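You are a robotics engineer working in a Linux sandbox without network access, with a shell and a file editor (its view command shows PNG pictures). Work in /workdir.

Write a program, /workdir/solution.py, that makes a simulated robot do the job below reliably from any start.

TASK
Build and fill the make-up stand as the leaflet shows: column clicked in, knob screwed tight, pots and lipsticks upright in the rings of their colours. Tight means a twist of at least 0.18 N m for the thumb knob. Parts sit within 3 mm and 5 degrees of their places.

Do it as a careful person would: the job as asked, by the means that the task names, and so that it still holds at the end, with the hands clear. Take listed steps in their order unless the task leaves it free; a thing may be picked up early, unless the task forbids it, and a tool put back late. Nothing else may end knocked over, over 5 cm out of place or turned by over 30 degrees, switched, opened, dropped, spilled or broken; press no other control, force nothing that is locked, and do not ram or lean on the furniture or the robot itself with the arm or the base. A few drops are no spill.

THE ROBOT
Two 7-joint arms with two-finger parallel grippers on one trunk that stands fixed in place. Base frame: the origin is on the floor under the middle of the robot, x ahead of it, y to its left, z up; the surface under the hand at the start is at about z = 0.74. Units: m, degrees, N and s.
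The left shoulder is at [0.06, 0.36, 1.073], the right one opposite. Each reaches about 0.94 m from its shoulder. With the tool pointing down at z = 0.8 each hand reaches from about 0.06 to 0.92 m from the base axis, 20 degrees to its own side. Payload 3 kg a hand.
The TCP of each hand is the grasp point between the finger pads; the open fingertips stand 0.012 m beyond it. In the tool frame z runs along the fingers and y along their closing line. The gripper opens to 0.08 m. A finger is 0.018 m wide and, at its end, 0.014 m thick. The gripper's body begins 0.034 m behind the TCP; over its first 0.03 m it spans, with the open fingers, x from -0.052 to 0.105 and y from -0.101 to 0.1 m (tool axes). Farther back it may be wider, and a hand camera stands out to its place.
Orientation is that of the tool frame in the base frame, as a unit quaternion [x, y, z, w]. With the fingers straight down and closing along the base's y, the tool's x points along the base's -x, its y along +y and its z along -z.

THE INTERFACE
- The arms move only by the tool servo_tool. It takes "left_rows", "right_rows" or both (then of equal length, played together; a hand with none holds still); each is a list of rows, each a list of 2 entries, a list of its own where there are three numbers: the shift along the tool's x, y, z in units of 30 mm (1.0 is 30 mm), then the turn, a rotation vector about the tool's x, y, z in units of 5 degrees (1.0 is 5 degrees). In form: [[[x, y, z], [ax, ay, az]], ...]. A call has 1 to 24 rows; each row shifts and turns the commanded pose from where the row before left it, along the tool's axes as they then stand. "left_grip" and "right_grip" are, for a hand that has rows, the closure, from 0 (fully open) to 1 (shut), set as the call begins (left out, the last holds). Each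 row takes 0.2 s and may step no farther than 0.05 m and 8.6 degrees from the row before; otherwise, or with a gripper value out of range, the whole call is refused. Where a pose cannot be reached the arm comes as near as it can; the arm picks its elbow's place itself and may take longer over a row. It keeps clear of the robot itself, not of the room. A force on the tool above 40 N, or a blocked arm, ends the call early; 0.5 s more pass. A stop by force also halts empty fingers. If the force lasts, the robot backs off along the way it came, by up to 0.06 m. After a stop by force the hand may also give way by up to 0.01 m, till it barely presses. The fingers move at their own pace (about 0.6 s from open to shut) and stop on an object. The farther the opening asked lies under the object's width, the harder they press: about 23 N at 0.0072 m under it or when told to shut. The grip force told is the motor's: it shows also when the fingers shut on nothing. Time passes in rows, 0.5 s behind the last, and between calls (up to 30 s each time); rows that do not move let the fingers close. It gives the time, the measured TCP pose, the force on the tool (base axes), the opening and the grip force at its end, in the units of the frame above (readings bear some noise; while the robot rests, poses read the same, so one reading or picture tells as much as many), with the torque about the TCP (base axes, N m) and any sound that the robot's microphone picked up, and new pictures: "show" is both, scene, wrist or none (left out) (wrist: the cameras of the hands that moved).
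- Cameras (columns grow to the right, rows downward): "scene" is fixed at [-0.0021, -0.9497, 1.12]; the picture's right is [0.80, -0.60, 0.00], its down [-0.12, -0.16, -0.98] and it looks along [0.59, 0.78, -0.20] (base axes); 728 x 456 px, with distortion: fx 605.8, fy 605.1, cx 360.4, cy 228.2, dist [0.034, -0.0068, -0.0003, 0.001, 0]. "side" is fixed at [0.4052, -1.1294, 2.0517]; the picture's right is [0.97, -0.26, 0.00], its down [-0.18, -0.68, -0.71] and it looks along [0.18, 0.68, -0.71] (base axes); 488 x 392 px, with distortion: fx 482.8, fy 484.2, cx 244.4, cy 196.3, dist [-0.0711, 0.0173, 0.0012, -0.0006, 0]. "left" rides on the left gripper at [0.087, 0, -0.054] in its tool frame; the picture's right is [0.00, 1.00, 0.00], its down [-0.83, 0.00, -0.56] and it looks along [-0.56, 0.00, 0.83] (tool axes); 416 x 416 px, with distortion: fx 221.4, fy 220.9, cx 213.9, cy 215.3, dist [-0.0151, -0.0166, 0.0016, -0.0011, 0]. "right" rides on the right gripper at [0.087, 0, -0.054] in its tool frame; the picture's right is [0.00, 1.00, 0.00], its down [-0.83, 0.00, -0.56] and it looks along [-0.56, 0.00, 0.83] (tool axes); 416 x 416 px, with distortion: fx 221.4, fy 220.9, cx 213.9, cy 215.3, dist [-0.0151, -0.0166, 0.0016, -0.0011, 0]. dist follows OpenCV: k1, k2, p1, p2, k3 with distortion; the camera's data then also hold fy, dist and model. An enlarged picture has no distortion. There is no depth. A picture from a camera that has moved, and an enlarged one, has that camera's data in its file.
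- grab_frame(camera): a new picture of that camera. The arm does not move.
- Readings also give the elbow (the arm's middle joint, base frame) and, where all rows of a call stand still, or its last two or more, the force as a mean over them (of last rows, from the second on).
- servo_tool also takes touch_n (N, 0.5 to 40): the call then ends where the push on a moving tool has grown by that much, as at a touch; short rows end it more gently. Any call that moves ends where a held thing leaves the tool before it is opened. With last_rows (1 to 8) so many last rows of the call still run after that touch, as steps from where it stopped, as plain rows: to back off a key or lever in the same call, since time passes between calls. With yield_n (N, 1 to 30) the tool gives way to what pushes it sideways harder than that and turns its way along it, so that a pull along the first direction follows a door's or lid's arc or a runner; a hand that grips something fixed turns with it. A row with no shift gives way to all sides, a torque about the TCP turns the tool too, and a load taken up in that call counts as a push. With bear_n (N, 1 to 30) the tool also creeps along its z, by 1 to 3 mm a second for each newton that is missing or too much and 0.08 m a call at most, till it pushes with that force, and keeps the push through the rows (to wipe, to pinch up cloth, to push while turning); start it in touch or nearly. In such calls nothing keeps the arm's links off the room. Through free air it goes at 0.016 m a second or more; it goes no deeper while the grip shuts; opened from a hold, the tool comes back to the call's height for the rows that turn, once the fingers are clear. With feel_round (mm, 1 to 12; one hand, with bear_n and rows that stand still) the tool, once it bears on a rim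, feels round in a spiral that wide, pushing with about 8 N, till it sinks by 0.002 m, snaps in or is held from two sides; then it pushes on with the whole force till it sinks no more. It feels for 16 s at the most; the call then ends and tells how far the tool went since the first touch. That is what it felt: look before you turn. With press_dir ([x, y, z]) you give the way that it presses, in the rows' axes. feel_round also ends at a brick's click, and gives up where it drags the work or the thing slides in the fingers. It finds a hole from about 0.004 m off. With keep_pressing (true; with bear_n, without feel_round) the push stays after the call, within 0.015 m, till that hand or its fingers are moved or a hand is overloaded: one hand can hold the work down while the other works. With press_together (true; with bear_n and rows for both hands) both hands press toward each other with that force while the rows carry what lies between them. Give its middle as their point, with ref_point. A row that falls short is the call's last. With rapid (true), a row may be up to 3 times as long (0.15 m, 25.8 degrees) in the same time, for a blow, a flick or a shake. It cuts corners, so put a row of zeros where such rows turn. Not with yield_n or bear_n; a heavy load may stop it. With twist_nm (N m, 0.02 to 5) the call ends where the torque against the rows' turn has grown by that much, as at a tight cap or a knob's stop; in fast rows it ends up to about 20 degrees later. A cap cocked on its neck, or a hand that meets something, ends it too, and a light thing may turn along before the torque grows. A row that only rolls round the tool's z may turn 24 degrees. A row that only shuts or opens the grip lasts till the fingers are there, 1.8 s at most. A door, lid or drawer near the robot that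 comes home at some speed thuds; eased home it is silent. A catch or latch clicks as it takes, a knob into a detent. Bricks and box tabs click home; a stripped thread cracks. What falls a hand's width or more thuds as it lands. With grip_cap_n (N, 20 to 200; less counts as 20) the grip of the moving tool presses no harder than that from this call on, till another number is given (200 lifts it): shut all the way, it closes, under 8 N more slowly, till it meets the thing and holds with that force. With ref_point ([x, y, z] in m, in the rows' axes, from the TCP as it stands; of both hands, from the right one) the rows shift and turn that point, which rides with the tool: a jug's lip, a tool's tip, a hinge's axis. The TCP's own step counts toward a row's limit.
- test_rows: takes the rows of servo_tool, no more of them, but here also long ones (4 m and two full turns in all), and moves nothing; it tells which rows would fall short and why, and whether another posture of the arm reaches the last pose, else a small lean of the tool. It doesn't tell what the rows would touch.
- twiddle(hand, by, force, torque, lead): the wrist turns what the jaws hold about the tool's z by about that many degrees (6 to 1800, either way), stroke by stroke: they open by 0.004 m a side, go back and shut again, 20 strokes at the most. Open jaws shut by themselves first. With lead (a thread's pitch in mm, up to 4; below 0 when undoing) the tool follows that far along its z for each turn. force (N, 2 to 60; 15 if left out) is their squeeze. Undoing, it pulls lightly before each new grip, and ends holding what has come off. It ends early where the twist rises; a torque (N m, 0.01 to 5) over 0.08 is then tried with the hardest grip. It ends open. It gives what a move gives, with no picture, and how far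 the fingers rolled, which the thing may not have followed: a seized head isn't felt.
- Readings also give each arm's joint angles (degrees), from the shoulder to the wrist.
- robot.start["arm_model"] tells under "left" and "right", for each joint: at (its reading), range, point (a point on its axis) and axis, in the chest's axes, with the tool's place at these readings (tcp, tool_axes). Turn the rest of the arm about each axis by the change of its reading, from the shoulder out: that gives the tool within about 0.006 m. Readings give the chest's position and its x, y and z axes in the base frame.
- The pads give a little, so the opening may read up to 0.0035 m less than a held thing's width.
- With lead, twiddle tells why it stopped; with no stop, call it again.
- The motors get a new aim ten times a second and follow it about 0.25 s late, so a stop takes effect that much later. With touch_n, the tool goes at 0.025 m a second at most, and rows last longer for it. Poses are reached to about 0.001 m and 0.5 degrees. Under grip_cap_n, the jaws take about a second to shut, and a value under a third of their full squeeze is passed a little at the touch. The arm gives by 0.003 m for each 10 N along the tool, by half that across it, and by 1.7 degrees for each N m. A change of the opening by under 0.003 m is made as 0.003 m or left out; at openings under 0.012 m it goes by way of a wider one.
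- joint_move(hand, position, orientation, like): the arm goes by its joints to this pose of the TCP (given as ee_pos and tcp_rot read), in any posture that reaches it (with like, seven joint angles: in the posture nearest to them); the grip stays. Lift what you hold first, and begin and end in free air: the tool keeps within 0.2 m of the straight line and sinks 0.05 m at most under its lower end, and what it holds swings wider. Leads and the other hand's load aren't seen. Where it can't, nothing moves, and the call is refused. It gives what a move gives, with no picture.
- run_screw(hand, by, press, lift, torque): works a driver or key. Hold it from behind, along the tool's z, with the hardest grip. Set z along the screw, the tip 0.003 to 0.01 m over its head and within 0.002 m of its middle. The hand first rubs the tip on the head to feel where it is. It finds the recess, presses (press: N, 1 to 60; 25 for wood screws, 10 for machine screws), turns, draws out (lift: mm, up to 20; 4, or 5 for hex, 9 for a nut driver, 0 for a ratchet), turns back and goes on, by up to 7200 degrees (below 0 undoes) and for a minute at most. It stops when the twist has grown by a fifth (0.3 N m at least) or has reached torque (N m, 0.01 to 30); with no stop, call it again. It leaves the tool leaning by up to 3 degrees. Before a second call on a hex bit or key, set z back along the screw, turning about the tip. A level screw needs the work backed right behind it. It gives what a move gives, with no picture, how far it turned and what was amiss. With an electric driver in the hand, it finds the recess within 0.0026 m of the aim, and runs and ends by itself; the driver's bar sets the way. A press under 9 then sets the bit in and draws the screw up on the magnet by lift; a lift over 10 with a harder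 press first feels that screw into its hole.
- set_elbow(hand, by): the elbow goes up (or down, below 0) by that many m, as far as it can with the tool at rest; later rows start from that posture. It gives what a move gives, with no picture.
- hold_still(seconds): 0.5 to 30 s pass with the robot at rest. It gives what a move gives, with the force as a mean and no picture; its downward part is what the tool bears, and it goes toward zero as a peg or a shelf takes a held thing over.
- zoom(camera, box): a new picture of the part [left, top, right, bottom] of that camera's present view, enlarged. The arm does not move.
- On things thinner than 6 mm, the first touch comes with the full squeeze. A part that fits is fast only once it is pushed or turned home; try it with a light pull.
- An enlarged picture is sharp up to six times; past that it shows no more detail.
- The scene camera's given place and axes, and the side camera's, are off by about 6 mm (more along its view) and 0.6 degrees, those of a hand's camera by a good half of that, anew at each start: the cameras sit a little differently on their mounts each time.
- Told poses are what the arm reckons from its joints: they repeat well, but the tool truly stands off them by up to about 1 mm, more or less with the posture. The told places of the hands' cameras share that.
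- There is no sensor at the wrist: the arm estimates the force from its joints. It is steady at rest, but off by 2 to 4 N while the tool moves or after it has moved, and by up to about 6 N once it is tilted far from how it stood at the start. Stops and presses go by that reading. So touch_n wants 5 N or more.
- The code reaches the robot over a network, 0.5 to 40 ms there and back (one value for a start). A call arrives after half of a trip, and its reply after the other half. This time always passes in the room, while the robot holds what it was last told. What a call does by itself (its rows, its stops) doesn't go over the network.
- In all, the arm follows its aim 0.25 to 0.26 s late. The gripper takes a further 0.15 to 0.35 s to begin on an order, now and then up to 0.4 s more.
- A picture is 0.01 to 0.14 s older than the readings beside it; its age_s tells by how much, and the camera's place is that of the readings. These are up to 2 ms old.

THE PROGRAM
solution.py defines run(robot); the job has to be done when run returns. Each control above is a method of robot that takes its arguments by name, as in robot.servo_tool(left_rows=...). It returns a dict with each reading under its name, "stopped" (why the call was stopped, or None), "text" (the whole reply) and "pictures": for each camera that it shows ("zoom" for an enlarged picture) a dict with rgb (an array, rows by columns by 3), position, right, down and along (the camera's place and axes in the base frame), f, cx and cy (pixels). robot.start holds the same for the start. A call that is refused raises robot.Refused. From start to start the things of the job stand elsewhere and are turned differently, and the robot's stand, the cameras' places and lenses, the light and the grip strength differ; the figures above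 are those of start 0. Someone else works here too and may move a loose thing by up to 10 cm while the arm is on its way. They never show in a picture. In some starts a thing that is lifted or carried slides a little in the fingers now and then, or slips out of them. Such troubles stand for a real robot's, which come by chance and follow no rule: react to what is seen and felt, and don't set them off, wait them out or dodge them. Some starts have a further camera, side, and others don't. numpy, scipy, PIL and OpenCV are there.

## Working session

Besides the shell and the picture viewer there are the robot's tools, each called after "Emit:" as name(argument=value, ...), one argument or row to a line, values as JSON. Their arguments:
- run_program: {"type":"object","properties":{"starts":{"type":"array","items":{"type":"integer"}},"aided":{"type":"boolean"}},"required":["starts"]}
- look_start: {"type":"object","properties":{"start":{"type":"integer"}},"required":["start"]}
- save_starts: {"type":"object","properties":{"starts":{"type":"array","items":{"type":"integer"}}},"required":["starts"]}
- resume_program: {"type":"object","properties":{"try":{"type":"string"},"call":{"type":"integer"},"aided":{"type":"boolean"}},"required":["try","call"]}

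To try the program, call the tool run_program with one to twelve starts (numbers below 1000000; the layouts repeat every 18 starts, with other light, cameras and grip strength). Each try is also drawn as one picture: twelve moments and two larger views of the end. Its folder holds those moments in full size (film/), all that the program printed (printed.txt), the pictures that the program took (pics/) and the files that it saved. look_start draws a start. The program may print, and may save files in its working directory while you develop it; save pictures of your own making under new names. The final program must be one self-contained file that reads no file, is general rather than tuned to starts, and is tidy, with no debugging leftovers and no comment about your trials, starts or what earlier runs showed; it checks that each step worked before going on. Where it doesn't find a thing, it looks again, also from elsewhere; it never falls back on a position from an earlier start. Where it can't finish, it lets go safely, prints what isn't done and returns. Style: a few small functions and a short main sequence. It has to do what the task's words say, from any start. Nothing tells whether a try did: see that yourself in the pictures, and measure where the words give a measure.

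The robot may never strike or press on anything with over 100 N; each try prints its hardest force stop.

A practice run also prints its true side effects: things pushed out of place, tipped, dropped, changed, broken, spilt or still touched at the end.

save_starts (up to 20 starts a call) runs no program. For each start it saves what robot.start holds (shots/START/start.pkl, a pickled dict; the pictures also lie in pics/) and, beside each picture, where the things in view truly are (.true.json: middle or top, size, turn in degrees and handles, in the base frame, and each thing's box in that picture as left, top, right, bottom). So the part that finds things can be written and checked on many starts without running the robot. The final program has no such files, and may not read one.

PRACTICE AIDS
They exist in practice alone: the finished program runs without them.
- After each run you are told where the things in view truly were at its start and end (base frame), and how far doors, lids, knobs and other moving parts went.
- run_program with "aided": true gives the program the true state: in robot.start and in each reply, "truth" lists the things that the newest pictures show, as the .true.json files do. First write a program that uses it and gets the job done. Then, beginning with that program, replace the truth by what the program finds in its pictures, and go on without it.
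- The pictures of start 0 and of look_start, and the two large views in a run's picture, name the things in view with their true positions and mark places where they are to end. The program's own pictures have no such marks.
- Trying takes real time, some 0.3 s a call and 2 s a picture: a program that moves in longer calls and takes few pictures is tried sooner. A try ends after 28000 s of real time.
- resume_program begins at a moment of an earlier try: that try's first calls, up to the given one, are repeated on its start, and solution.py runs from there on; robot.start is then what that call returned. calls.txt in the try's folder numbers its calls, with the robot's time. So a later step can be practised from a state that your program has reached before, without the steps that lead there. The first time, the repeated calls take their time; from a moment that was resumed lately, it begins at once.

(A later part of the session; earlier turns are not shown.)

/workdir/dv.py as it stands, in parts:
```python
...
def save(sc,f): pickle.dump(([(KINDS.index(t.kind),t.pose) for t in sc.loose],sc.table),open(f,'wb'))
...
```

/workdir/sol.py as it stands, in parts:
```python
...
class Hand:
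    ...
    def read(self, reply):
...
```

```bash
cd /workdir; cmp solution.py runs/042_start290/solution.py && echo "solution.py is the file that was tried"; cat > check.py <<'E'
# true end positions (mm, degrees) copied from the run reports: base; pots pink,green,pink,green; dividers; deck; lipsticks red,purple,orange,red,purple,orange
import numpy as np
R={
276:"649 -2 146;594 -14,660 -58,706 9,639 53;607 26 -34,621 -45 56,677 40 -124,692 -31 146;650 -2 -34;691 -30,606 -25,646 -52,609 25,694 19,653 47",
277:"638 2 -121;651 -53,582 -12,624 58,693 16;681 -24 -31,611 -41 59,664 46 -121,594 29 -31;638 3 59;612 -39,661 -39,686 3,663 45,614 46,589 4",
285:"650 16 57;639 72,706 29,661 -40,594 5;678 59 -123,622 -26 56,693 -11 -33,607 44 -33;650 16 -123;623 -26,628 60,699 13,676 57,673 -27,601 18",
286:"647 2 -35;703 11,637 58,590 -8,656 -55;676 43 -125,618 -41 55,604 30 -35,688 -28 -35;646 1 -34;606 29,690 23,650 50,687 -27,603 -20,643 -48",
287:"636 12 -119;619 66,690 28,652 -43,581 -4;681 -13 151,611 -33 61,660 57 -119,591 36 -29;636 11 -119;659 54,611 53,587 10,612 -32,661 -31,684 12",
288:"647 20 141;704 25,653 -37,591 13,642 76;616 -20 51,687 -12 141,607 51 -39,679 59 -129;647 20 -38;686 -10,601 1,654 68,609 51,693 37,640 -29",
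289:"637 22 152;583 6,653 -33,691 38,622 76;662 66 -118,683 -3 152,593 46 -28,613 -23 62;637 21 -28;594 44,680 47,636 69,681 -2,596 -6,640 -28",
291:"636 14 50;632 70,580 8,641 -43,693 18;669 53 -130,597 46 -40,603 -26 50,675 -19 -40;636 13 -130;667 52,652 -32,684 6,604 -25,619 60,587 22",
292:"645 65 -31;591 51,660 10,700 79,631 119;671 108 -121,619 21 59,601 90 -31,689 39 149;646 64 149;604 90,603 41,647 113,688 39,689 88,644 15",
293:"640 -4 -37;695 4,647 -61,582 -12,632 52;682 -36 -37,608 -45 53,599 27 -37,670 36 -127;639 -5 -37;600 25,685 14,645 44,678 -34,594 -23,633 -54",
294:"646 -3 146;702 8,656 -60,590 -14,635 53;689 -32 -34,675 39 -124,603 26 -34,617 -45 56;646 -3 -34;606 24,602 -25,650 45,687 -31,690 18,643 -53"}
P=lambda r,a:r*np.array([np.cos(np.radians(a)),np.sin(np.radians(a))])
for s,t in R.items():
    b,pots,div,deck,sticks=[[np.array(x.split(),float) for x in g.split(',')] for g in t.split(';')]; b,deck=b[0],deck[0]
    off=lambda p,c,r,As:min(np.linalg.norm(p[:2]-c[:2]-P(r,c[2]+a)) for a in As)
    print(s,'pots %.1f'%max(off(p,b,57,(45+90*(k%2),225+90*(k%2))) for k,p in enumerate(pots)),'dividers %.1f mm %.0f deg'%(max(off(p,b,52,(0,90,180,270)) for p in div),max(abs((p[2]-b[2]+45)%90-45) for p in div)),
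          'deck %.1f mm %.0f deg'%(np.linalg.norm((deck-b)[:2]),abs((deck[2]-b[2]+90)%180-90)),'lipsticks %.1f'%max(off(p,deck,49,(60*(k%3),180+60*(k%3))) for k,p in enumerate(sticks)))
E
python3 check.py; grep zoom runs/042_start290/calls.txt | sed -n '22,48p' | awk '{printf "%s ",$1}'; echo; ls runs/042_start290/pics | grep png | sed -n '22,48p' | tr '\n' ' '
```

```text
solution.py is the file that was tried
276 pots 1.5 dividers 1.5 mm 0 deg deck 1.0 mm 0 deg lipsticks 1.5
277 pots 0.8 dividers 1.8 mm 0 deg deck 1.0 mm 0 deg lipsticks 1.3
285 pots 1.2 dividers 1.6 mm 1 deg deck 0.0 mm 0 deg lipsticks 1.0
286 pots 1.2 dividers 1.9 mm 0 deg deck 1.4 mm 1 deg lipsticks 1.1
287 pots 1.5 dividers 1.3 mm 0 deg deck 1.0 mm 0 deg lipsticks 1.0
288 pots 1.2 dividers 1.8 mm 0 deg deck 0.0 mm 1 deg lipsticks 1.5
289 pots 1.7 dividers 2.0 mm 0 deg deck 1.0 mm 0 deg lipsticks 1.4
291 pots 1.3 dividers 1.7 mm 0 deg deck 1.0 mm 0 deg lipsticks 1.5
292 pots 1.3 dividers 1.9 mm 0 deg deck 1.4 mm 0 deg lipsticks 1.1
293 pots 1.6 dividers 2.0 mm 0 deg deck 1.4 mm 0 deg lipsticks 1.2
294 pots 1.4 dividers 1.1 mm 0 deg deck 0.0 mm 0 deg lipsticks 1.2
85 86 94 99 106 110 111 119 124 143 144 145 147 149 154 155 156 158 160 166 175 183 191 195 196 203 216 
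071_zoom.png 072_zoom.png 094_zoom.png 104_zoom.png 106_zoom.png 107_zoom.png 116_zoom.png 122_zoom.png 130_zoom.png 134_zoom.png 135_zoom.png 144_zoom.png 150_zoom.png 171_zoom.png 172_zoom.png 173_zoom.png 175_zoom.png 178_zoom.png 183_zoom.png 184_zoom.png 185_zoom.png 187_zoom.png 189_zoom.png 197_zoom.png 207_zoom.png 216_zoom.png 225_zoom.png 
```

View /workdir/runs/042_start290/film.png

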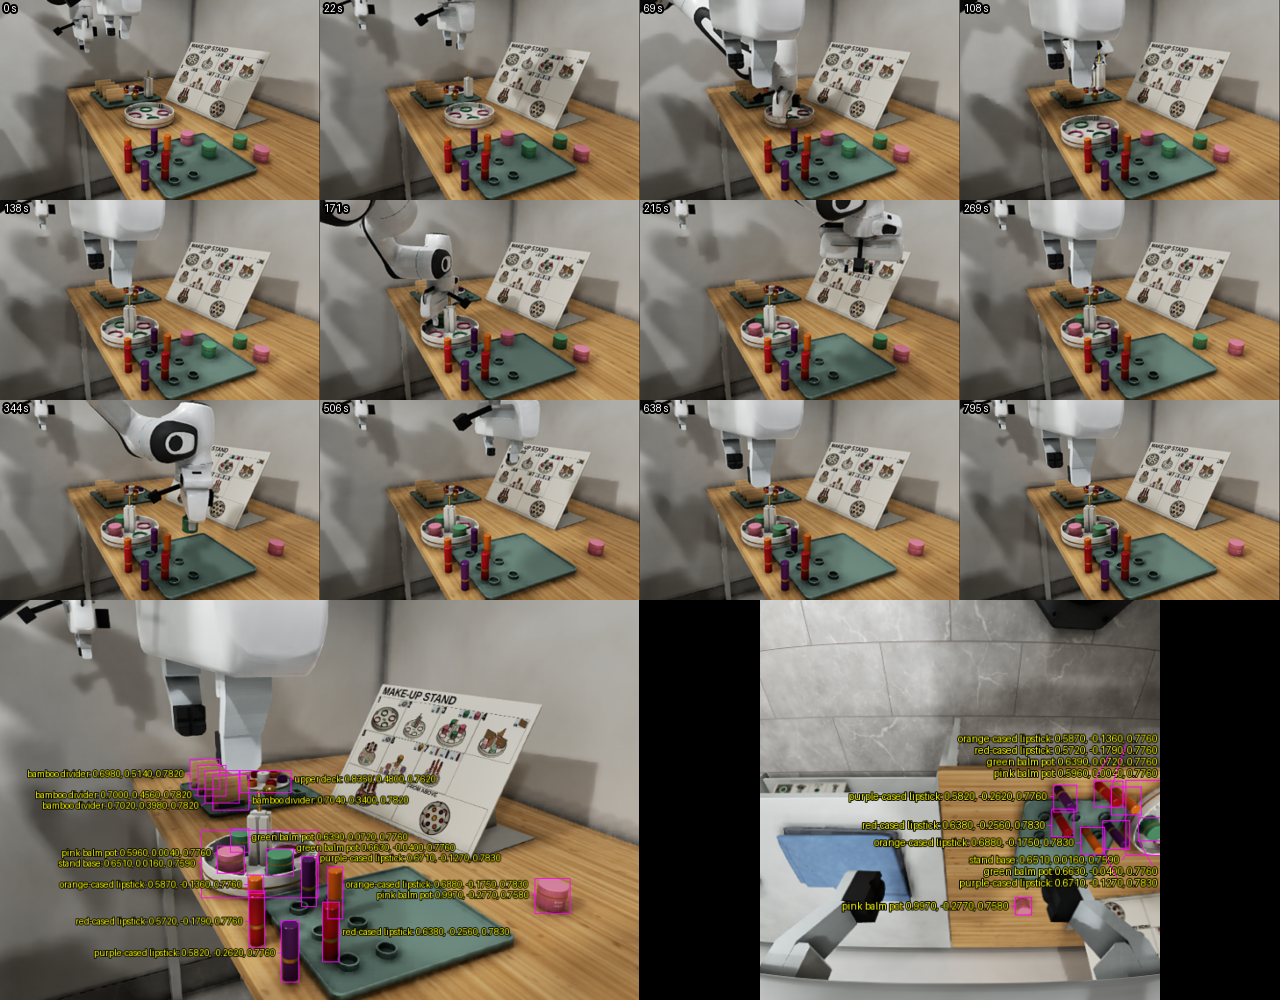

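```bash
cd /workdir && cmp solution.py sol.py && echo same && wc -l solution.py && python3 -c "import ast;ast.parse(open('solution.py').read());print('parses')" && ls; ls -d */042* 2>/dev/null | head -20
```

```text
same
1527 solution.py
parses
__pycache__
all4.sh
build.sh
c1.py
c2.py
cal.py
check.py
devlib.py
drop.py
dv.py
e1.py
e2.py
e3.py
e4.py
e5.py
e6.py
ed.py
fc.npy
full.py
geo.py
hook.py
lg.sh
m1.npy
m1.py
m10.py
m2.py
m3.py
m4.py
m5.py
m6.py
m7.py
m8.py
m9.py
mont.py
mounts.pkl
ortho.py
pics
res.py
runs
shots
sol.py
solution.py
src
src_018
src_020
src_023
src_026
src_028
src_031
src_032
src_035
src_040
st.py
start0
t1.py
t10.py
t11.py
t12.py
t13.py
t14.py
t15.py
t16.py
t17.py
t18.py
t19.py
t2.py
t20.py
t21.py
t22.py
t23.py
t24.py
t25.py
t26.py
t27.py
t28.py
t29.py
t3.py
t30.py
t31.py
t32.py
t33.py
t34.py
t35.py
t36.py
t37.py
t38.py
t39.py
t4.py
t40.py
t41.py
t42.py
t43.py
t44.py
t45.py
t46.py
t47.py
t48.py
t49.py
t5.py
t50.py
t51.py
t52.py
t53.py
t54.py
t55.py
t56.py
t57.py
t58.py
t59.py
t6.py
t60.py
t61.py
t7.py
t8.py
t9.py
tr.py
truth.py
v
runs/042_start285
runs/042_start286
runs/042_start287
runs/042_start288
runs/042_start289
runs/042_start290
runs/042_start291
runs/042_start292
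runs/042_start293
runs/042_start294
```

```bash
cd /workdir && ls runs/042_start290 runs/042_start290/film; cat runs/042_start290/printed.txt; sed -n 100,150p runs/042_start290/calls.txt | cut -c1-220; ls runs/042_start290/pics | wc -l
```

```text
runs/042_start290:
calls.txt
film
film.png
pics
printed.txt
solution.py

runs/042_start290/film:
00_0s.png
01_22s.png
02_69s.png
03_108s.png
04_138s.png
05_171s.png
06_215s.png
07_269s.png
08_344s.png
09_506s.png
10_638s.png
11_795s.png
Looking again: the fingers missed the pink pot.
Looking again: the pink pot stays out of reach.
Looking again: the pink pot stays out of reach.
Looking again: the pink pot stays out of reach.
Looking again: the pink pot stays out of reach.
Looking again: the pink pot stays out of reach.
Looking again: the pink pot stays out of reach.
Looking again: the pink pot stays out of reach.
Looking again: the pink pot stays out of reach.
Looking again: the pink pot stays out of reach.
Not done: pink pot, divider, divider, divider, divider, deck, knob, red lipstick, purple lipstick, orange lipstick, red lipstick, purple lipstick, orange lipstick.
100 182.6 s servo_tool
101 186.0 s servo_tool
102 187.3 s servo_tool
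103 189.3 s servo_tool
104 191.7 s servo_tool
105 195.6 s servo_tool
106 195.6 s zoom
107 196.6 s servo_tool
108 197.4 s servo_tool
109 198.1 s servo_tool
110 198.1 s zoom
111 198.2 s zoom
112 199.3 s servo_tool
113 200.0 s servo_tool
114 200.7 s servo_tool
115 203.7 s servo_tool
116 205.2 s servo_tool
117 205.9 s servo_tool
118 208.2 s servo_tool
119 208.2 s zoom
120 209.7 s servo_tool
121 212.8 s servo_tool
122 215.2 s servo_tool
123 218.2 s servo_tool
124 218.3 s zoom
125 219.2 s servo_tool
126 222.6 s servo_tool
127 224.1 s servo_tool
128 226.0 s servo_tool
129 226.7 s servo_tool
130 227.4 s servo_tool
131 229.0 s servo_tool
132 229.7 s servo_tool
133 232.0 s servo_tool
134 233.4 s servo_tool
135 234.8 s joint_move
136 237.5 s servo_tool
137 240.1 s servo_tool
138 241.6 s servo_tool
139 243.9 s servo_tool
140 244.7 s servo_tool
141 246.4 s joint_move
142 248.6 s servo_tool
143 248.6 s zoom
144 248.6 s zoom
145 248.6 s zoom
146 251.1 s servo_tool
147 251.1 s zoom
148 253.4 s servo_tool
149 253.4 s zoom
150 255.8 s servo_tool
262
```

```bash
cd /workdir && cat src/f_job.py
```

```text
# ---------------------------------------------------------------- the job

BASE_YAW = 57                                      # at this turn the left hand reaches all four grooves
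PATIENCE = 9                                       # how often it tries again at any one part


class Job:
    def __init__(self, robot):
        self.scene, self.surveys, self.setbacks, self.tried = Scene(), 0, 0, ()
        self.hands = [Hand(robot, side, self.scene) for side in ('left', 'right')]
        self.planner = Planner(self.scene, self.hands)
        for hand in self.hands:
            hand.calibrate()

    def use(self, hand):
        for other in self.hands:
            if other is not hand:
                other.park()
        return hand

    def survey(self):
        """Finds the stand and all that is not built in yet. Where a part is missing, it adds views from elsewhere."""
        views = []
        for _ in range(2):
            views += [view for hand in self.hands for view in self.use(hand).survey(self.surveys)]
            self.surveys += 1
            self.scene.update(Survey(views))
            if not any(self.scene.missing(seat.kind) for seat in SEATS):
                break

    def recover(self):
        self.planner.mishaps.update(self.tried)
        self.setbacks, self.tried = self.setbacks + 1, ()
        for hand in self.hands:
            hand.let_go()

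    def measure(self, hand, thing):
        """Measures a resting thing from where the hand is."""
        if self.scene.refit(thing, [hand.look(thing.corners())]) < SEEN:
            raise Trouble(f'the {thing.kind.name} is not where it was')

    def measure_stand(self, hand, *also):
        """Measures the stand from where the hand is. Returns the view, which also shows the other things named."""
        view = hand.look(np.vstack([t.corners() for t in [*self.scene.marks(), *also]]))
        if all(self.scene.fit_stand([view], search * MM) < SEEN for search in (6, 15)):
            raise Trouble('the stand is not where it was')
        return view

    def measure_load(self, hand, swing=0, turns=(0,)):
        """Measures how the held part sits between the fingers. It may have slid down, or swung by so many degrees."""
        load = hand.load
        hand.check_load()
        view, others, trials = hand.look(load.corners()), self.scene.things(load), []
        shifts = [(drop, 0) for drop in (0, 4, 8, 12, 16)] + [(0, swing / 2), (0, swing)] * bool(swing)
        for yaw, (drop, slip) in product(turns, shifts):
            trial = Thing(load.kind, raised(load.pose, -drop * MM) @ pose(yaw=yaw))
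            match = fit([trial], [view], (0.7 + slip / 4, 0.3, 1.5 + slip / 2), (0.5, 0.5 + slip, 0.5), others,
                        (3 + 1.5 * slip) * MM, hand.pose)
            trials.append((match - 0.12 * bool(drop) - 0.04 * bool(yaw) - slip / 200, trial.pose))
        match, T = max(trials, key=lambda trial: trial[0])
        if match < SEEN / 2:
            raise Trouble(f'the {load.kind.name} has shifted in the fingers')
        load.pose, hand.hold = T, inv(T) @ hand.pose

    def approach(self, plan):
        """Goes over a part and measures it. Returns whether it lies much as the plan has it."""
        hand, thing, before = self.use(plan.hand), plan.thing, plan.thing.pose
        self.tried = plan.grip.traits
        hand.set_width(plan.grip.opening)
        hand.travel(raised(standoff(plan.start @ plan.grip.approach), HOVER))
        self.measure(hand, thing)
        plan.start = thing.pose @ inv(before) @ plan.start
        return norm(turn_of(inv(before) @ thing.pose)) < 10

    def grasp(self, plan):
        hand, thing, grip = plan.hand, plan.thing, plan.grip
        tool = plan.start @ grip.approach
        hand.move(raised(standoff(tool), HOVER * 0.75))
        beyond = 2 * MM * (grip.rough and thing.kind is DIVIDER)
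        if hand.lower(standoff(tool), beyond) > (5 if grip.rough else 2.5) * MM:
            raise Trouble(f'something is in the way to the {thing.kind.name}')
        if norm(standoff(tool) - tool) and hand.move(tool, 2 * MM, touch_n=7):
            raise Trouble(f'the fingers do not get round the {thing.kind.name}')
        hand.set_width(0)
        if not max(grip.width - 3.5 * MM, MM) < hand.width < grip.width + (22 if grip.rough else 1.5) * MM:
            raise Trouble(f'the fingers missed the {thing.kind.name}')
        hand.load, hand.hold, hand.origin = thing, grip.hold, hand.pose
        hand.held_width, hand.sounds = min(hand.width, grip.width), ''

    def take(self, plan):
        """Picks a part up. The column, and any part that lay aslant, may swing between the fingers."""
        hand, aslant = plan.hand, abs(plan.thing.pose[2, :3]).max() < 0.999
        self.grasp(plan)
        hand.lift()
        hand.check_load()
        if not plan.grip.rough and (aslant or plan.thing.kind is COLUMN):
            self.measure_load(hand, 8, (0, 90) if plan.thing.kind is COLUMN else (0,))

    def landing(self, plan):
        """The turn, among its like poses, in which the held part can be put at its goal."""
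        cost, end = plan.landing(self.scene.obstacles(plan.thing, plan.goal[:3, 3]), plan.hand.hold)
        if not np.isfinite(cost):
            raise Trouble(f'the {plan.thing.kind.name} sits badly in the hand')
        return inv(plan.goal) @ end

    def draw_base(self):
        """Slides the empty base by its rim to where both hands can work on it."""
        scene, base = self.scene, self.scene.base
        spots = Survey.GRID[scene.room(base, scene.table) > BASE_RADIUS * MM + 0.012]
        if scene.filled or self.surveys > 4 or not len(spots):
            return
        far = np.max([norm(spots - hand.shoulder[:2], axis=1) for hand in self.hands], axis=0)
        turn = (BASE_YAW - heading(base.pose[:3, 0]) + 45) % 90 - 45
        there = pose((*spots[far.argmin()], base.pose[2, 3]), heading(base.pose[:3, 0]) + turn)
        way, obstacles = there[:3, 3] - base.pose[:3, 3], scene.obstacles(base, there[:3, 3])
        plans = self.planner.pickups(base) if norm(way) > 0.03 or abs(turn) > 12 else []
        for plan in sorted(plans, key=lambda p: p.cost + 10 * abs(unit(way) @ (p.start @ p.grip.hold)[:3, 0])):
            hand, goal = plan.hand, there @ inv(base.pose) @ plan.start
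            if obstacles.best_place(hand, goal[None], plan.grip.hold, plan.grip.opening)[0] < 6 and self.approach(plan):
                self.grasp(plan)
                stopped = hand.move(goal @ inv(plan.start) @ hand.pose, 6 * MM)
                hand.release()
                self.measure_stand(hand)
                if stopped or norm((base.pose - there)[:2, 3]) > 0.03:
                    raise Trouble('the base did not slide all the way')
                return

    def shove(self, thing):
        """Pushes the stand along by its foot, where it keeps the hands from a part. Returns whether it did."""
        for shift, hand, tool in self.planner.shoves(thing):
            self.use(hand).set_width(0)
            hand.travel(raised(tool, 0.05))
            if hand.lower(tool, 0) > 2.5 * MM or hand.move(pose(STANDOFF * unit(shift[:3, 3])) @ shift @ tool, 4 * MM):
                raise Trouble('something is in the way of the stand')
            hand.move(shift @ tool)
            hand.lift()
            self.scene.base.pose = shift @ self.scene.base.pose
            self.survey()
            return True
        return False

    def nudge(self, thing):
        """Draws a lying part a little way along, with the shut fingertips pressed on its top."""
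        before = thing.middle()
        for shift, hand, tool in self.planner.nudges(thing):
            self.use(hand).set_width(0)
            hand.travel(raised(tool, 0.05))
            self.measure(hand, thing)
            hand.lower(pose(thing.middle() - before) @ tool, 6 * MM, 9)
            hand.move(raised(shift, -1 * MM) @ hand.pose, 3 * MM)
            hand.lift()
            self.survey()
            if all(norm(other.middle() - before) > 3 * MM for other in self.scene.loose):
                return
            break
        raise Trouble(f'the {thing.kind.name} stays out of reach')

    def restage(self, thing, seat):
        """Brings a part to a free spot from which it can be taken in the way its seat needs."""
        goal = self.scene.place(seat)
        plan = self.planner.staging(thing, goal)
        if not plan or plan.grip.cost > 20:
            plan = self.planner.staging(thing, goal, twice=True) or plan
        if not plan:
            if not self.shove(thing):
                self.nudge(thing)
        elif self.approach(plan):
            self.take(plan)
            hand, place = plan.hand, plan.goal @ self.landing(plan)
            hand.travel(raised(place @ hand.hold, 0.03))
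            if not (thing.kind.has_heading(place) or plan.grip.slant):
                self.measure_load(hand, 8)
            hand.lower(place @ hand.hold, slowly=0.015)
            hand.release()
            thing.pose = place
            if plan.grip.skew:
                self.survey()

    def align(self, hand, seat, tool):
        """Measures stand and held part from just over the seat."""
        self.measure_stand(hand)
        hand.settle(tool(seat.depth + 18 * MM))
        self.measure_load(hand, 3 * (seat.kind is COLUMN))
        if seat.kind is not DECK:
            self.measure_stand(hand)

    def slot(self, hand, tool, yaw):
        """Slides a divider down the column's groove. To pass inside the rim, its foot leans on the groove's back."""
        def at(height, out, lean):
            return tool(height * MM, pose((-52 * MM, 0, 0), yaw) @ pose(((12 + out) * MM, 0, 0), pitch=lean) @ pose((40 * MM, 0, 0)))

        hand.settle(at(COLUMN_TOP + 6, 2, 0))
        for *place, step, force in ((76, 2, 0, 1.5, 7), (52, 2, 0, 4, 10), (38, -1.5, 3, 2.5, 14), (9, -2.5, 3, 1.5, 14)):
            if hand.move(at(*place), step * MM, touch_n=force):
                break
        return hand.pose[2, 3] < at(14, -2.5, 3)[2, 3] and hand.lower(at(0, -2, 1), slowly=0.02) < 3 * MM

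    def insert(self, plan, seat):
        """Takes a part and puts it in its seat, steering by the hand's camera and by touch."""
        def tool(height=0.0, offset=pose()):
            return raised(scene.place(seat) @ offset @ turn, height) @ hand.hold

        hand, scene, aside = plan.hand, self.scene, pose((-0.08 if seat.kind is DECK else 0, 0, 0))
        self.take(plan)
        turn = self.landing(plan)
        hand.travel(tool(seat.depth + 0.03) @ aside)
        for attempt, yaw in enumerate((0, 0, 1.2, -1.2)):
            self.align(hand, seat, tool)
            if seat.kind is not DIVIDER:
                hand.settle(tool(seat.depth + 2 * MM))
            if self.slot(hand, tool, yaw) if seat.kind is DIVIDER else hand.sink(tool(), seat.play):
                break
            self.measure_load(hand, 3 * (seat.kind is COLUMN))
            if plan.thing.corners()[:, 2].max() < Thing(seat.kind, scene.place(seat)).corners()[:, 2].max() + seat.play:
                break
            hand.lift(tool(seat.depth + 0.03)[2, 3] - hand.pose[2, 3])
            if seat.kind is COLUMN and attempt == 1:                   # its oblong foot may lie the other way
                hand.hold = pose(yaw=90) @ hand.hold
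                turn = self.landing(plan)
                hand.travel(tool(seat.depth + 0.03))
            hand.settle(tool(seat.depth + 0.03) @ aside)
        else:
            raise Trouble(f'the {seat.kind.name} does not go in')
        hand.check_load()

    def build_in(self, plan, seat):
        """Brings a part to its seat, unless it only has to be made fast there, and lets it go."""
        hand, place = plan.hand, self.scene.place(seat)
        if seat.kind in (COLUMN, KNOB) and norm((plan.thing.pose - place)[:3, 3]) < 0.012:
            self.grasp(plan)
        else:
            self.insert(plan, seat)
        if seat.kind is COLUMN:
            hand.click()
        if seat.kind is KNOB:
            hand.screw((place @ hand.hold)[2, 3])
        hand.release()
        self.scene.loose.remove(plan.thing)
        self.scene.filled.append(seat)

    def confirm(self, hand, seat):
        """Checks from above that a part that was let go sits right down in its seat."""
        view = self.measure_stand(hand, Thing(seat.kind, self.scene.place(seat)))
        if not self.scene.inspect(seat, [view])[2]:
            self.scene.filled.remove(seat)
            raise Trouble(f'the {seat.kind.name} is not in its seat')

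    def fill(self, stage):
        """Fits the parts of one step of the leaflet, the easiest first."""
        scene, planner = self.scene, self.planner
        for _ in range(3 * len(stage) + 5):
            seats = scene.open_seats(stage)
            if not seats:
                return
            parts = [t for t in scene.loose if any(t.kind is seat.kind for seat in seats)]
            if not parts:
                raise Trouble(f'the {seats[0].kind.name} is not to be seen')
            plans = [(plan, seat) for thing in parts for pickups in [planner.pickups(thing)] for seat in seats
                     if seat.kind is thing.kind and (plan := planner.complete(pickups, scene.place(seat)))]
            plan, seat = min(plans, key=lambda pair: pair[0].cost, default=(None, None))
            if not plan:
                part = parts[self.setbacks % len(parts)]
                self.restage(part, next(seat for seat in seats if seat.kind is part.kind))
            elif self.approach(plan):
                self.build_in(plan, seat)
                if len(stage) > 1:
                    self.confirm(plan.hand, seat)
        raise Trouble(f'the {seats[0].kind.name} cannot be taken as its seat needs')


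def run(robot):
    job, troubles = Job(robot), Counter()
    while job.scene.open_seats() and max(troubles.values(), default=0) < PATIENCE:
        try:
            job.survey()
            job.draw_base()
            for stage in STAGES:
                job.fill(stage)
        except (Trouble, robot.Refused) as trouble:
            print(f'Looking again: {trouble}.')
            troubles[len(job.scene.filled)] += 1
            job.recover()
    for hand in job.hands:
        with suppress(Trouble):
            hand.park()
    left = ', '.join(seat.kind.name for seat in job.scene.open_seats())
    print(f'Not done: {left}.' if left else 'The stand is built and filled.')
```

```bash
cd /workdir && ls runs/042_start290/pics | grep -v json | sed -n 1,60p | tr '\n' ' '; echo; cat src/d_hand.py
```

```text
000_left.png 000_right.png 000_scene.png 000_side.png 001_zoom.png 002_zoom.png 003_zoom.png 004_zoom.png 009_zoom.png 010_zoom.png 013_zoom.png 015_zoom.png 022_zoom.png 023_zoom.png 025_zoom.png 027_zoom.png 035_zoom.png 048_zoom.png 053_zoom.png 061_zoom.png 067_zoom.png 071_zoom.png 072_zoom.png 094_zoom.png 104_zoom.png 106_zoom.png 107_zoom.png 116_zoom.png 122_zoom.png 130_zoom.png 134_zoom.png 135_zoom.png 144_zoom.png 150_zoom.png 171_zoom.png 172_zoom.png 173_zoom.png 175_zoom.png 178_zoom.png 183_zoom.png 184_zoom.png 185_zoom.png 187_zoom.png 189_zoom.png 197_zoom.png 207_zoom.png 216_zoom.png 225_zoom.png 229_zoom.png 230_zoom.png 237_zoom.png 251_zoom.png 252_zoom.png 253_zoom.png 256_zoom.png 258_zoom.png 263_zoom.png 264_zoom.png 265_zoom.png 267_zoom.png 
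# ---------------------------------------------------------------- the hands

DOWN = pose(pitch=180)
MOUNT = pose((0.087, 0, -0.0535), pitch=-34.2) @ pose(yaw=90)
HOVER, STANDOFF = 0.08, 8 * MM
STEEP = -0.55                                      # the upward part of a tool axis that still counts as pointing down
WRIST_REACH, WRIST_TURN, WRIST_RADIUS = 0.7165, 150, 0.06


def hand_boxes(width):
    """The hand's bulk as ranges of x, y and z in mm. Each box has a twin at negative y."""
    y = width / MM / 2
    return np.array([[(-9, 9), (y, y + 14), (-8, 12)], [(-10, 10), (y + 6, y + 21), (-16, -8)],
                     [(-11, 11), (y + 6, y + 27), (-35, -16)], [(-21, 21), (0, 102), (-104, -35)],
                     [(-52, -21), (0, 18), (-82, -39)], [(70, 105), (0, 14), (-82, -45)],
                     [(21, 70), (0, 6), (-104, -74)], [(-48, 48), (0, 80), (-260, -104)]])


@cache
def hand_points(width):
    return np.vstack([box(x, np.linspace(*y, 3) * side, z) for x, y, z in hand_boxes(width) for side in (1, -1)])


def pad_edges(width):
    edges = np.array([[(8.5, 10.3, 7.5), (8.5, 10.3, -4.7)], [(7.5, 8.85, -5.7), (-7.5, 8.85, -5.7)],
                      [(7.5, 3.8, 11), (7.5, 8.8, 11)], [(-8.5, 7.8, -5.7), (-8.5, 2.8, -5.7)]]) * MM
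    edges[..., 1] += width / 2
    return Kind('pads', [Solid(e, 'black', False) for e in [*edges, *(edges * [1, -1, 1])[:, ::-1]]])


def standoff(tool):
    """Where a hand can rise and sink freely: with one finger under the part, that is farther back."""
    return tool @ pose((0, 0, -0.03 * (abs(tool[2, 1]) > 0.8)))


class Hand:
    def __init__(self, robot, side, scene):
        self.robot, self.side, self.scene = robot, side, scene
        self.sign = 1 if side == 'left' else -1
        self.shoulder = np.array([0.06, 0.36 * self.sign, 1.073])
        self.mount, self.gain, self.sounds = MOUNT, 1.0, ''
        self.load, self.hold = None, None          # what it holds, and the tool's pose in that
        self.origin, self.held_width = None, 0     # the tool's pose and the opening when it took hold
        self.read(robot.start)

    def read(self, reply):
        self.pose = pose(reply[self.side + '_ee_pos'])
        self.pose[:3, :3] = Rotation.from_quat(reply[self.side + '_tcp_rot']).as_matrix()
        self.width, self.twist = reply[self.side + '_grip_width'], reply[self.side + '_wrist_torque'][2]
        self.joints, self.elbow = np.array(reply[self.side + '_joint angles']), reply[self.side + '_elbow']
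        if self.load:
            self.load.pose = self.pose @ inv(self.hold)
        return reply

    def wrist(self, tools, swivel=0):
        """For tool poses, the wrist's place, the forearm's direction and the side to which the wrist bulges."""
        z = tools[..., :3, 2]
        flange = tools[..., :3, 3] - 0.207 * z
        forearm, link = unit((flange - self.shoulder) * [1, 1, 0]), 0
        for _ in range(6):
            link = unit(link + 2 * (forearm - (forearm * z).sum(-1, keepdims=True) * z))
            arm = flange - 0.088 * link - self.shoulder
            reach, ahead = norm(arm, axis=-1), unit(arm * [1, 1, 0])
            slope = (np.arcsin(arm[..., 2] / reach) - np.radians(12.1)
                     - np.arccos(np.minimum((reach ** 2 + 0.0476) / (0.7856 * reach), 1)))[..., None]
            forearm = ahead * np.cos(slope) + np.sin(slope) * [0, 0, 1] + swivel * np.cross([0, 0, 1], ahead)
        return self.shoulder + arm, forearm, self.sign * np.cross(z, link)

    def reach(self, tools):
        return norm(self.wrist(tools)[0] - self.shoulder, axis=-1)

    def balls(self, tools):
        """For tool poses, the middles of four balls that fill forearm and wrist; then the same with the elbow swivelled."""
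        return np.stack([wrist + out * side - back * forearm
                         for wrist, forearm, side in (self.wrist(tools, swivel) for swivel in (0, -0.1, 0.1))
                         for out, back in ((0, 0), (0.085, 0), (0.05, 0.08), (0, 0.16))], -2)

    def yaw(self, tools):
        """For tool poses, the middle of the hand's range about the vertical, and its turn from there."""
        R = tools @ DOWN
        middle = heading(tools[..., :3, 3] - self.shoulder) - 45 * self.sign
        return middle, wrapped(np.degrees(np.arctan2(R[..., 1, 0] - R[..., 0, 1], R[..., 0, 0] + R[..., 1, 1])) - middle)

    def strain(self, tools):
        """How awkward tool poses are for this arm; infinite where it can't take them."""
        reach, turn = self.reach(tools), abs(self.yaw(tools)[1])
        cost = (np.maximum(reach - 0.69, 0) / 0.01) ** 2 + np.maximum(turn - 120, 0) / 20
        steep, on_edge = tools[..., 2, 2] < STEEP, (abs(tools[..., 2, 1]) > 0.95) & (reach > 0.5)
        return np.where((reach < WRIST_REACH) & (turn < np.where(steep, WRIST_TURN, 28 * on_edge)), cost, np.inf)

    def within_reach(self, tool):
        while self.reach(tool) > WRIST_REACH - 0.01:
            tool = pose(2 * MM * unit((self.shoulder - tool[:3, 3]) * [1, 1, 0])) @ tool
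        return tool

    def follow(self, poses, **options):
        """Plays a list of close poses. Returns why it stopped early, or None."""
        steps = [inv(a) @ b for a, b in zip([self.pose] + poses, poses)]
        rows = [[(T[:3, 3] / 0.03).tolist(), (turn_of(T) / 5).tolist()] for T in steps]
        for k in range(0, len(rows), 24):
            reply = self.read(self.robot.servo_tool(**{self.side + '_rows': rows[k:k + 24]}, **options))
            self.sounds += reply['text'] if self.load else ''
            if reply['stopped']:
                return reply['stopped']
        return None

    def move(self, goal, step=0.02, **options):
        return self.follow(steps_between(self.pose, goal, step), **options)

    def settle(self, goal):
        """Goes to a near pose as exactly as the arm can."""
        for _ in range(3):
            stopped = self.move(goal, 0.01)
            self.check_load()
            if stopped:
                raise Trouble(f'the {self.side} hand met something')
            if norm(self.pose[:3, 3] - goal[:3, 3]) < 0.3 * MM:
                break

    def lower(self, goal, beyond=4 * MM, force=7, slowly=5 * MM):
        """Goes down to the goal and a little beyond, until it touches. Returns the height left."""
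        if self.pose[2, 3] < goal[2, 3] + slowly + MM or not self.move(raised(goal, slowly), 4 * MM, touch_n=force):
            self.move(raised(goal, -beyond), 1.3 * MM, touch_n=force)
        return self.pose[2, 3] - goal[2, 3]

    def lift(self, by=HOVER):
        self.follow(steps_between(self.pose, raised(self.pose, by / 4), 5 * MM)
                    + steps_between(raised(self.pose, by / 4), raised(self.pose, by), 0.015))

    def set_width(self, width):
        self.follow([self.pose] * 3, **{self.side + '_grip': float(np.clip(1 - width / OPEN, 0, 1))})

    def straighten(self):
        """Brings the elbow back over the line from shoulder to wrist, and the forearm's roll to its middle."""
        like = self.joints * [1, 1, 0, 1, 0, 0, 1] + [self.joints[2], 0, 0, 0, 0, 50, 0]
        with suppress(self.robot.Refused):
            self.read(self.robot.joint_move(hand=self.side, position=self.pose[:3, 3].tolist(), like=like.tolist(),
                                            orientation=Rotation.from_matrix(self.pose[:3, :3]).as_quat().tolist()))

    def route(self, goal, edge):
        """Poses from here to the goal. The last joint stays inside its range.

        A load keeps its lean, and is carried low and well inside the table's edge.
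        """
        start, end = (np.r_[T[:3, 3], sum(self.yaw(T))] for T in (self.pose, goal))
        first, last = (inv(pose(place[:3], place[3])) @ T for place, T in ((start, self.pose), (end, goal)))
        turn, length = abs(end[3] - start[3]) + norm(turn_of(inv(first) @ last)), norm(end[:3] - start[:3])
        shares = np.linspace(0, 1, 2 + int(max(length / 0.03, turn / 7.5)))
        places = start + shares[:, None] * (end - start)
        if self.load:
            places[:, 0] += np.clip(edge + 0.19 - places[:, 0], 0, np.minimum(shares, 1 - shares) * length)
            places[:, 2] = places[:, 2].min()
        return np.array([self.within_reach(pose(p[:3], p[3]) @ between(first, last, s)) for p, s in zip(places, shares)])

    def glide(self, corners):
        stopped = self.follow([T for a, b in zip([self.pose, *corners], corners) for T in steps_between(a, b, 0.035, 8)])
        self.check_load()
        if stopped or norm(self.pose[:3, 3] - corners[-1][:3, 3]) > 0.02:
            raise Trouble(f'the {self.side} hand did not get there')

    def travel(self, goal):
        """Goes up, across over all that stands in the way, and down."""
        obstacles = self.scene.obstacles(self.load)
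        route = self.route(goal, obstacles.front)
        needs = maximum_filter(route[:, 2, 3] + obstacles.rise(self, route), 3)
        route[:, 2, 3] = np.minimum(np.maximum.accumulate(needs), np.maximum.accumulate(needs[::-1])[::-1])
        route = [self.within_reach(T) for T in route]
        route.append(goal)
        for leg in np.array_split(route, 1 + len(route) // 14):
            if self.elbow[1] > 0.45 or (abs(self.joints[2]) > 20 or abs(self.joints[4]) > 100) and not self.load:
                self.glide([raised(leg[0], 0.02 * bool(self.load))])
                self.straighten()
            self.glide(leg)

    def park(self):
        rest = pose((0.45, 0.46 * self.sign, 1.08)) @ DOWN
        if norm(self.pose - rest) > 0.05:
            self.travel(rest)

    def check_load(self):
        if self.load and self.width < self.held_width - 2 * MM:
            name, self.load = self.load.kind.name, None
            raise Trouble(f'the {name} has slipped out of the fingers')

    def release(self):
        self.load = None
        self.set_width(self.width + 12 * MM)
        self.move(standoff(self.pose), 5 * MM)
        self.lift()

    def let_go(self):
        """Puts back what the hand still holds, and withdraws it upward."""
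        self.follow([self.pose])
        with suppress(Trouble):
            self.check_load()
            if self.load:
                self.travel(raised(self.origin, 0.03))
        if self.load:
            self.lower(raised(self.pose, self.origin[2, 3] - self.pose[2, 3]))
        if self.pose[2, 3] < TABLE + 0.24:
            self.release()
        self.load = None

    def sink(self, goal, play):
        """Lowers the held part into a hole, feeling round where it catches. Returns whether it is down."""
        for _ in range(2):
            if self.lower(goal, slowly=0.05) < play:
                return True
            self.check_load()
            self.follow([self.pose] * 2, bear_n=8, feel_round=4, press_dir=(-self.pose[2, :3]).tolist())
            goal = raised(self.pose, goal[2, 3] - self.pose[2, 3])
        return self.lower(goal, slowly=0.05) < play

    def click(self):
        for force in (15, 26, 34, 34):
            self.lower(self.pose, 12 * MM, force)
            if 'snap' in self.sounds:
                return
        raise Trouble('the column does not click in')

    def screw(self, height):
        """Runs the held knob down its thread, to that height of the tool, and makes sure it is tight."""
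        self.load = None
        for _ in range(5):
            if self.read(self.robot.twiddle(hand=self.side, by=1080, force=20, torque=0.25, lead=1.25))['stopped']:
                break
        self.set_width(0)
        slack = self.twist
        for _ in range(20):
            self.follow([self.pose @ pose(yaw=2)] * 4)
            if self.twist - slack > 0.28 and self.pose[2, 3] < height + 6 * MM:
                return
        raise Trouble('the knob does not get tight')

    def zoom(self, points=None):
        """A picture that frames the points, or a wide one."""
        frame = [28, 0, 388, 360]
        if points is not None:
            local = apply(inv(self.pose @ self.mount), points)
            uv = (local[:, :2] / np.maximum(local[:, 2:], 0.02) * 221 + 211).clip(0, 416)
            half = np.clip(np.ptp(uv, axis=0).max() / 2 * 1.12 + 12, 35, 208)
            middle = ((uv.min(0) + uv.max(0)) / 2).clip(half, 416 - half)
            frame = [*(middle - half).tolist(), *(middle + half).tolist()]
        return self.robot.zoom(camera=self.side, box=frame)['pictures']['zoom']

    def look(self, points=None):
        bulk = [Solid(box(x, np.array(y) * side, z)) for x, y, z in hand_boxes(self.width)[:3] for side in (1, -1)]
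        bulk.append(Solid(box((-21, 21), (-102, 102), (-50, -35))))
        return View(self.zoom(points), self.pose @ self.mount, self.gain, [Thing(Kind('hand', bulk), self.pose)])

    def calibrate(self):
        """Finds how the camera truly sits on the hand, from the finger pads in its picture."""
        views = [View(self.zoom(apply(self.pose, box((-12, 12), (34 * side, 58 * side), (-10, 14)))), MOUNT, 1.0)
                 for side in (1, -1)]
        trials = [Thing(pad_edges(self.width), pose(at)) for at in box((-4, 4), (-4, 4), (-5, 5))]
        for pads in trials:
            fit([pads], views, 4, 0.05, search=5 * MM)
        best = max(trials, key=lambda pads: fit([pads], views, 4, 0.5, search=1 * MM, frame=MOUNT))
        self.mount = inv(best.pose) @ MOUNT

    def survey(self, count):
        """Views of the stand and of this hand's half of the table, from other places at each count."""
        views, (dx, dy) = [], ((0, 0), (-0.04, -0.04), (0.02, -0.08))[count % 3]
        self.set_width(OPEN)
        for x, y in ((0.66, 0.06), (0.72, 0.25), (0.68, 0.42)):
            self.travel(pose((x + dx, y * self.sign + 0.05 + dy, 1.05)) @ DOWN)
            if not views:
                self.gain = self.gain * self.look().balance()
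                views += [self.look(self.scene.outline())] if self.scene.base else []
            views.append(self.look())
        self.park()
        return views
```

```bash
cd /workdir && python3 - <<'E'
from PIL import Image, ImageDraw
import json
names=['144_zoom','150_zoom']
ims=[Image.open(f'runs/042_start290/pics/{n}.png').convert('RGB').resize((600,600)) for n in names]
for n in names:
    print(n, open(f'runs/042_start290/pics/{n}.json').read()[:600])
m=Image.new('RGB',(1200,600))
for i,im in enumerate(ims): m.paste(im,(600*i,0))
m.save('v/p290.png')
E
grep -n zoom runs/042_start290/calls.txt | sed -n 1,40p | tr '\n' ';'
```

```text
144_zoom {"position": [0.6786, -0.0216, 0.9207], "right": [-0.2962, -0.9551, -0.0014], "down": [-0.7897, 0.2441, 0.5629], "along": [-0.5373, 0.1678, -0.8266], "f": 210.0, "cx": 240.9, "cy": 245.7, "age_s": 0.039}
150_zoom {"position": [0.8245, -0.2843, 0.8606], "right": [-0.0021, 1.0, -0.0003], "down": [0.4298, 0.0011, 0.9029], "along": [0.9029, 0.0018, -0.4298], "f": 739.6, "cx": 226.2, "cy": 474.0, "age_s": 0.033}
1:1 0.0 s zoom;2:2 0.1 s zoom;3:3 0.6 s zoom;4:4 0.6 s zoom;8:8 8.0 s zoom;9:9 8.1 s zoom;11:11 10.6 s zoom;13:13 12.9 s zoom;18:18 21.6 s zoom;19:19 21.6 s zoom;21:21 23.9 s zoom;23:23 26.3 s zoom;28:28 64.1 s zoom;38:38 83.6 s zoom;42:42 91.3 s zoom;48:48 101.8 s zoom;53:53 111.0 s zoom;57:57 113.5 s zoom;58:58 113.8 s zoom;75:75 146.2 s zoom;83:83 162.3 s zoom;85:85 163.3 s zoom;86:86 163.5 s zoom;94:94 173.6 s zoom;99:99 181.7 s zoom;106:106 195.6 s zoom;110:110 198.1 s zoom;111:111 198.2 s zoom;119:119 208.2 s zoom;124:124 218.3 s zoom;143:143 248.6 s zoom;144:144 248.6 s zoom;145:145 248.6 s zoom;147:147 251.1 s zoom;149:149 253.4 s zoom;154:154 262.0 s zoom;155:155 262.0 s zoom;156:156 262.1 s zoom;158:158 264.4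 s zoom;160:160 266.6 s zoom;
```

View /workdir/v/p290.png

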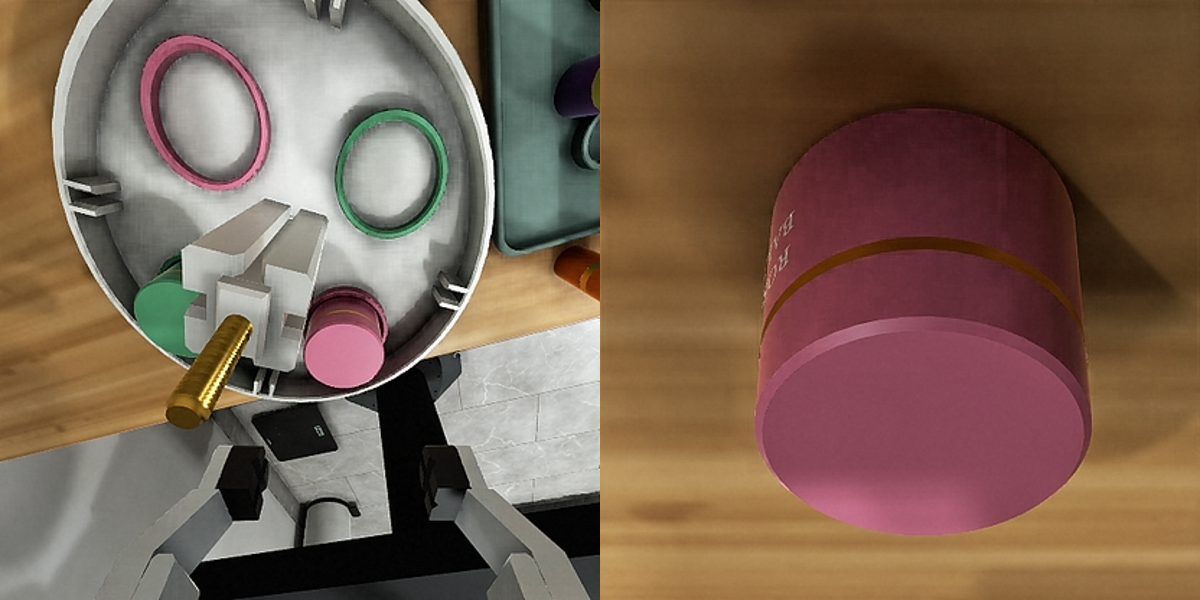

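```bash
cd /workdir && cat > peek.py <<'E'
def run(robot):
    s = robot.start
    print({k: s[k] for k in ('time', 'right_ee_pos', 'right_tcp_rot', 'right_grip_width', 'right_force', 'stopped')})
    robot.grab_frame(camera='right')
    robot.grab_frame(camera='scene')
E
cp peek.py solution.py
```

```text
(no output)
```

Emit:
resume_program(
  try="042_start290",
  call=125,
)

```text
start 290: the program ran to its end; ended at 219 s after 2 calls; force stops 0; side effects: none; picture: runs/043_start290/film.png
truly, at the start (base frame, m): stand base middle [0.77, 0.121, 0.759], turned 125.0 degrees; pink balm pot middle [0.788, -0.122, 0.765], turned -89.0 degrees; green balm pot middle [0.929, -0.202, 0.758], turned 124.0 degrees; pink balm pot middle [0.93, -0.284, 0.758], turned -25.0 degrees; green balm pot middle [0.803, -0.212, 0.765], turned 77.0 degrees; bamboo divider middle [0.698, 0.514, 0.782], turned 2.0 degrees; bamboo divider middle [0.7, 0.456, 0.782], turned 2.0 degrees; bamboo divider middle [0.702, 0.398, 0.782], turned 2.0 degrees; bamboo divider middle [0.704, 0.34, 0.782], turned 2.0 degrees; upper deck middle [0.835, 0.48, 0.762], turned -88.0 degrees; red-cased lipstick middle [0.572, -0.179, 0.776], turned 75.0 degrees; purple-cased lipstick middle [0.582, -0.262, 0.776], turned -112.0 degrees; orange-cased lipstick middle [0.688, -0.175, 0.783], turned -88.0 degrees; red-cased lipstick middle [0.638, -0.256, 0.783], turned 177.0 degrees; purple-cased lipstick middle [0.671, -0.127, 0.783], turned 7.0 degrees; orange-cased lipstick middle [0.587, -0.136, 0.776], turned 9.0 degrees
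truly, at the end (base frame, m): stand base middle [0.651, 0.016, 0.759], turned 148.0 degrees; pink balm pot middle [0.596, 0.004, 0.776], turned -107.0 degrees; green balm pot middle [0.929, -0.202, 0.758], turned 124.0 degrees; pink balm pot middle [0.997, -0.277, 0.758], turned -24.0 degrees; green balm pot middle [0.639, 0.072, 0.776], turned -151.0 degrees; bamboo divider middle [0.698, 0.514, 0.782], turned 2.0 degrees; bamboo divider middle [0.7, 0.456, 0.782], turned 2.0 degrees; bamboo divider middle [0.702, 0.398, 0.782], turned 2.0 degrees; bamboo divider middle [0.704, 0.34, 0.782], turned 2.0 degrees; upper deck middle [0.835, 0.48, 0.762], turned -88.0 degrees; red-cased lipstick middle [0.572, -0.179, 0.776], turned 75.0 degrees; purple-cased lipstick middle [0.582, -0.262, 0.776], turned -112.0 degrees; orange-cased lipstick middle [0.688, -0.175, 0.783], turned -88.0 degrees; red-cased lipstick middle [0.638, -0.256, 0.783], turned 177.0 degrees; purple-cased lipstick middle [0.671, -0.127, 0.783], turned 7.0 degrees; orange-cased lipstick middle [0.587, -0.136, 0.776], turned 9.0 degrees
{'time': 219.2, 'right_ee_pos': [0.9245, -0.2844, 0.8383], 'right_tcp_rot': [-0.002, 0.965, 0.0, 0.262], 'right_grip_width': 0.054, 'right_force': [1.6, 0.4, 3.3], 'stopped': None}
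```

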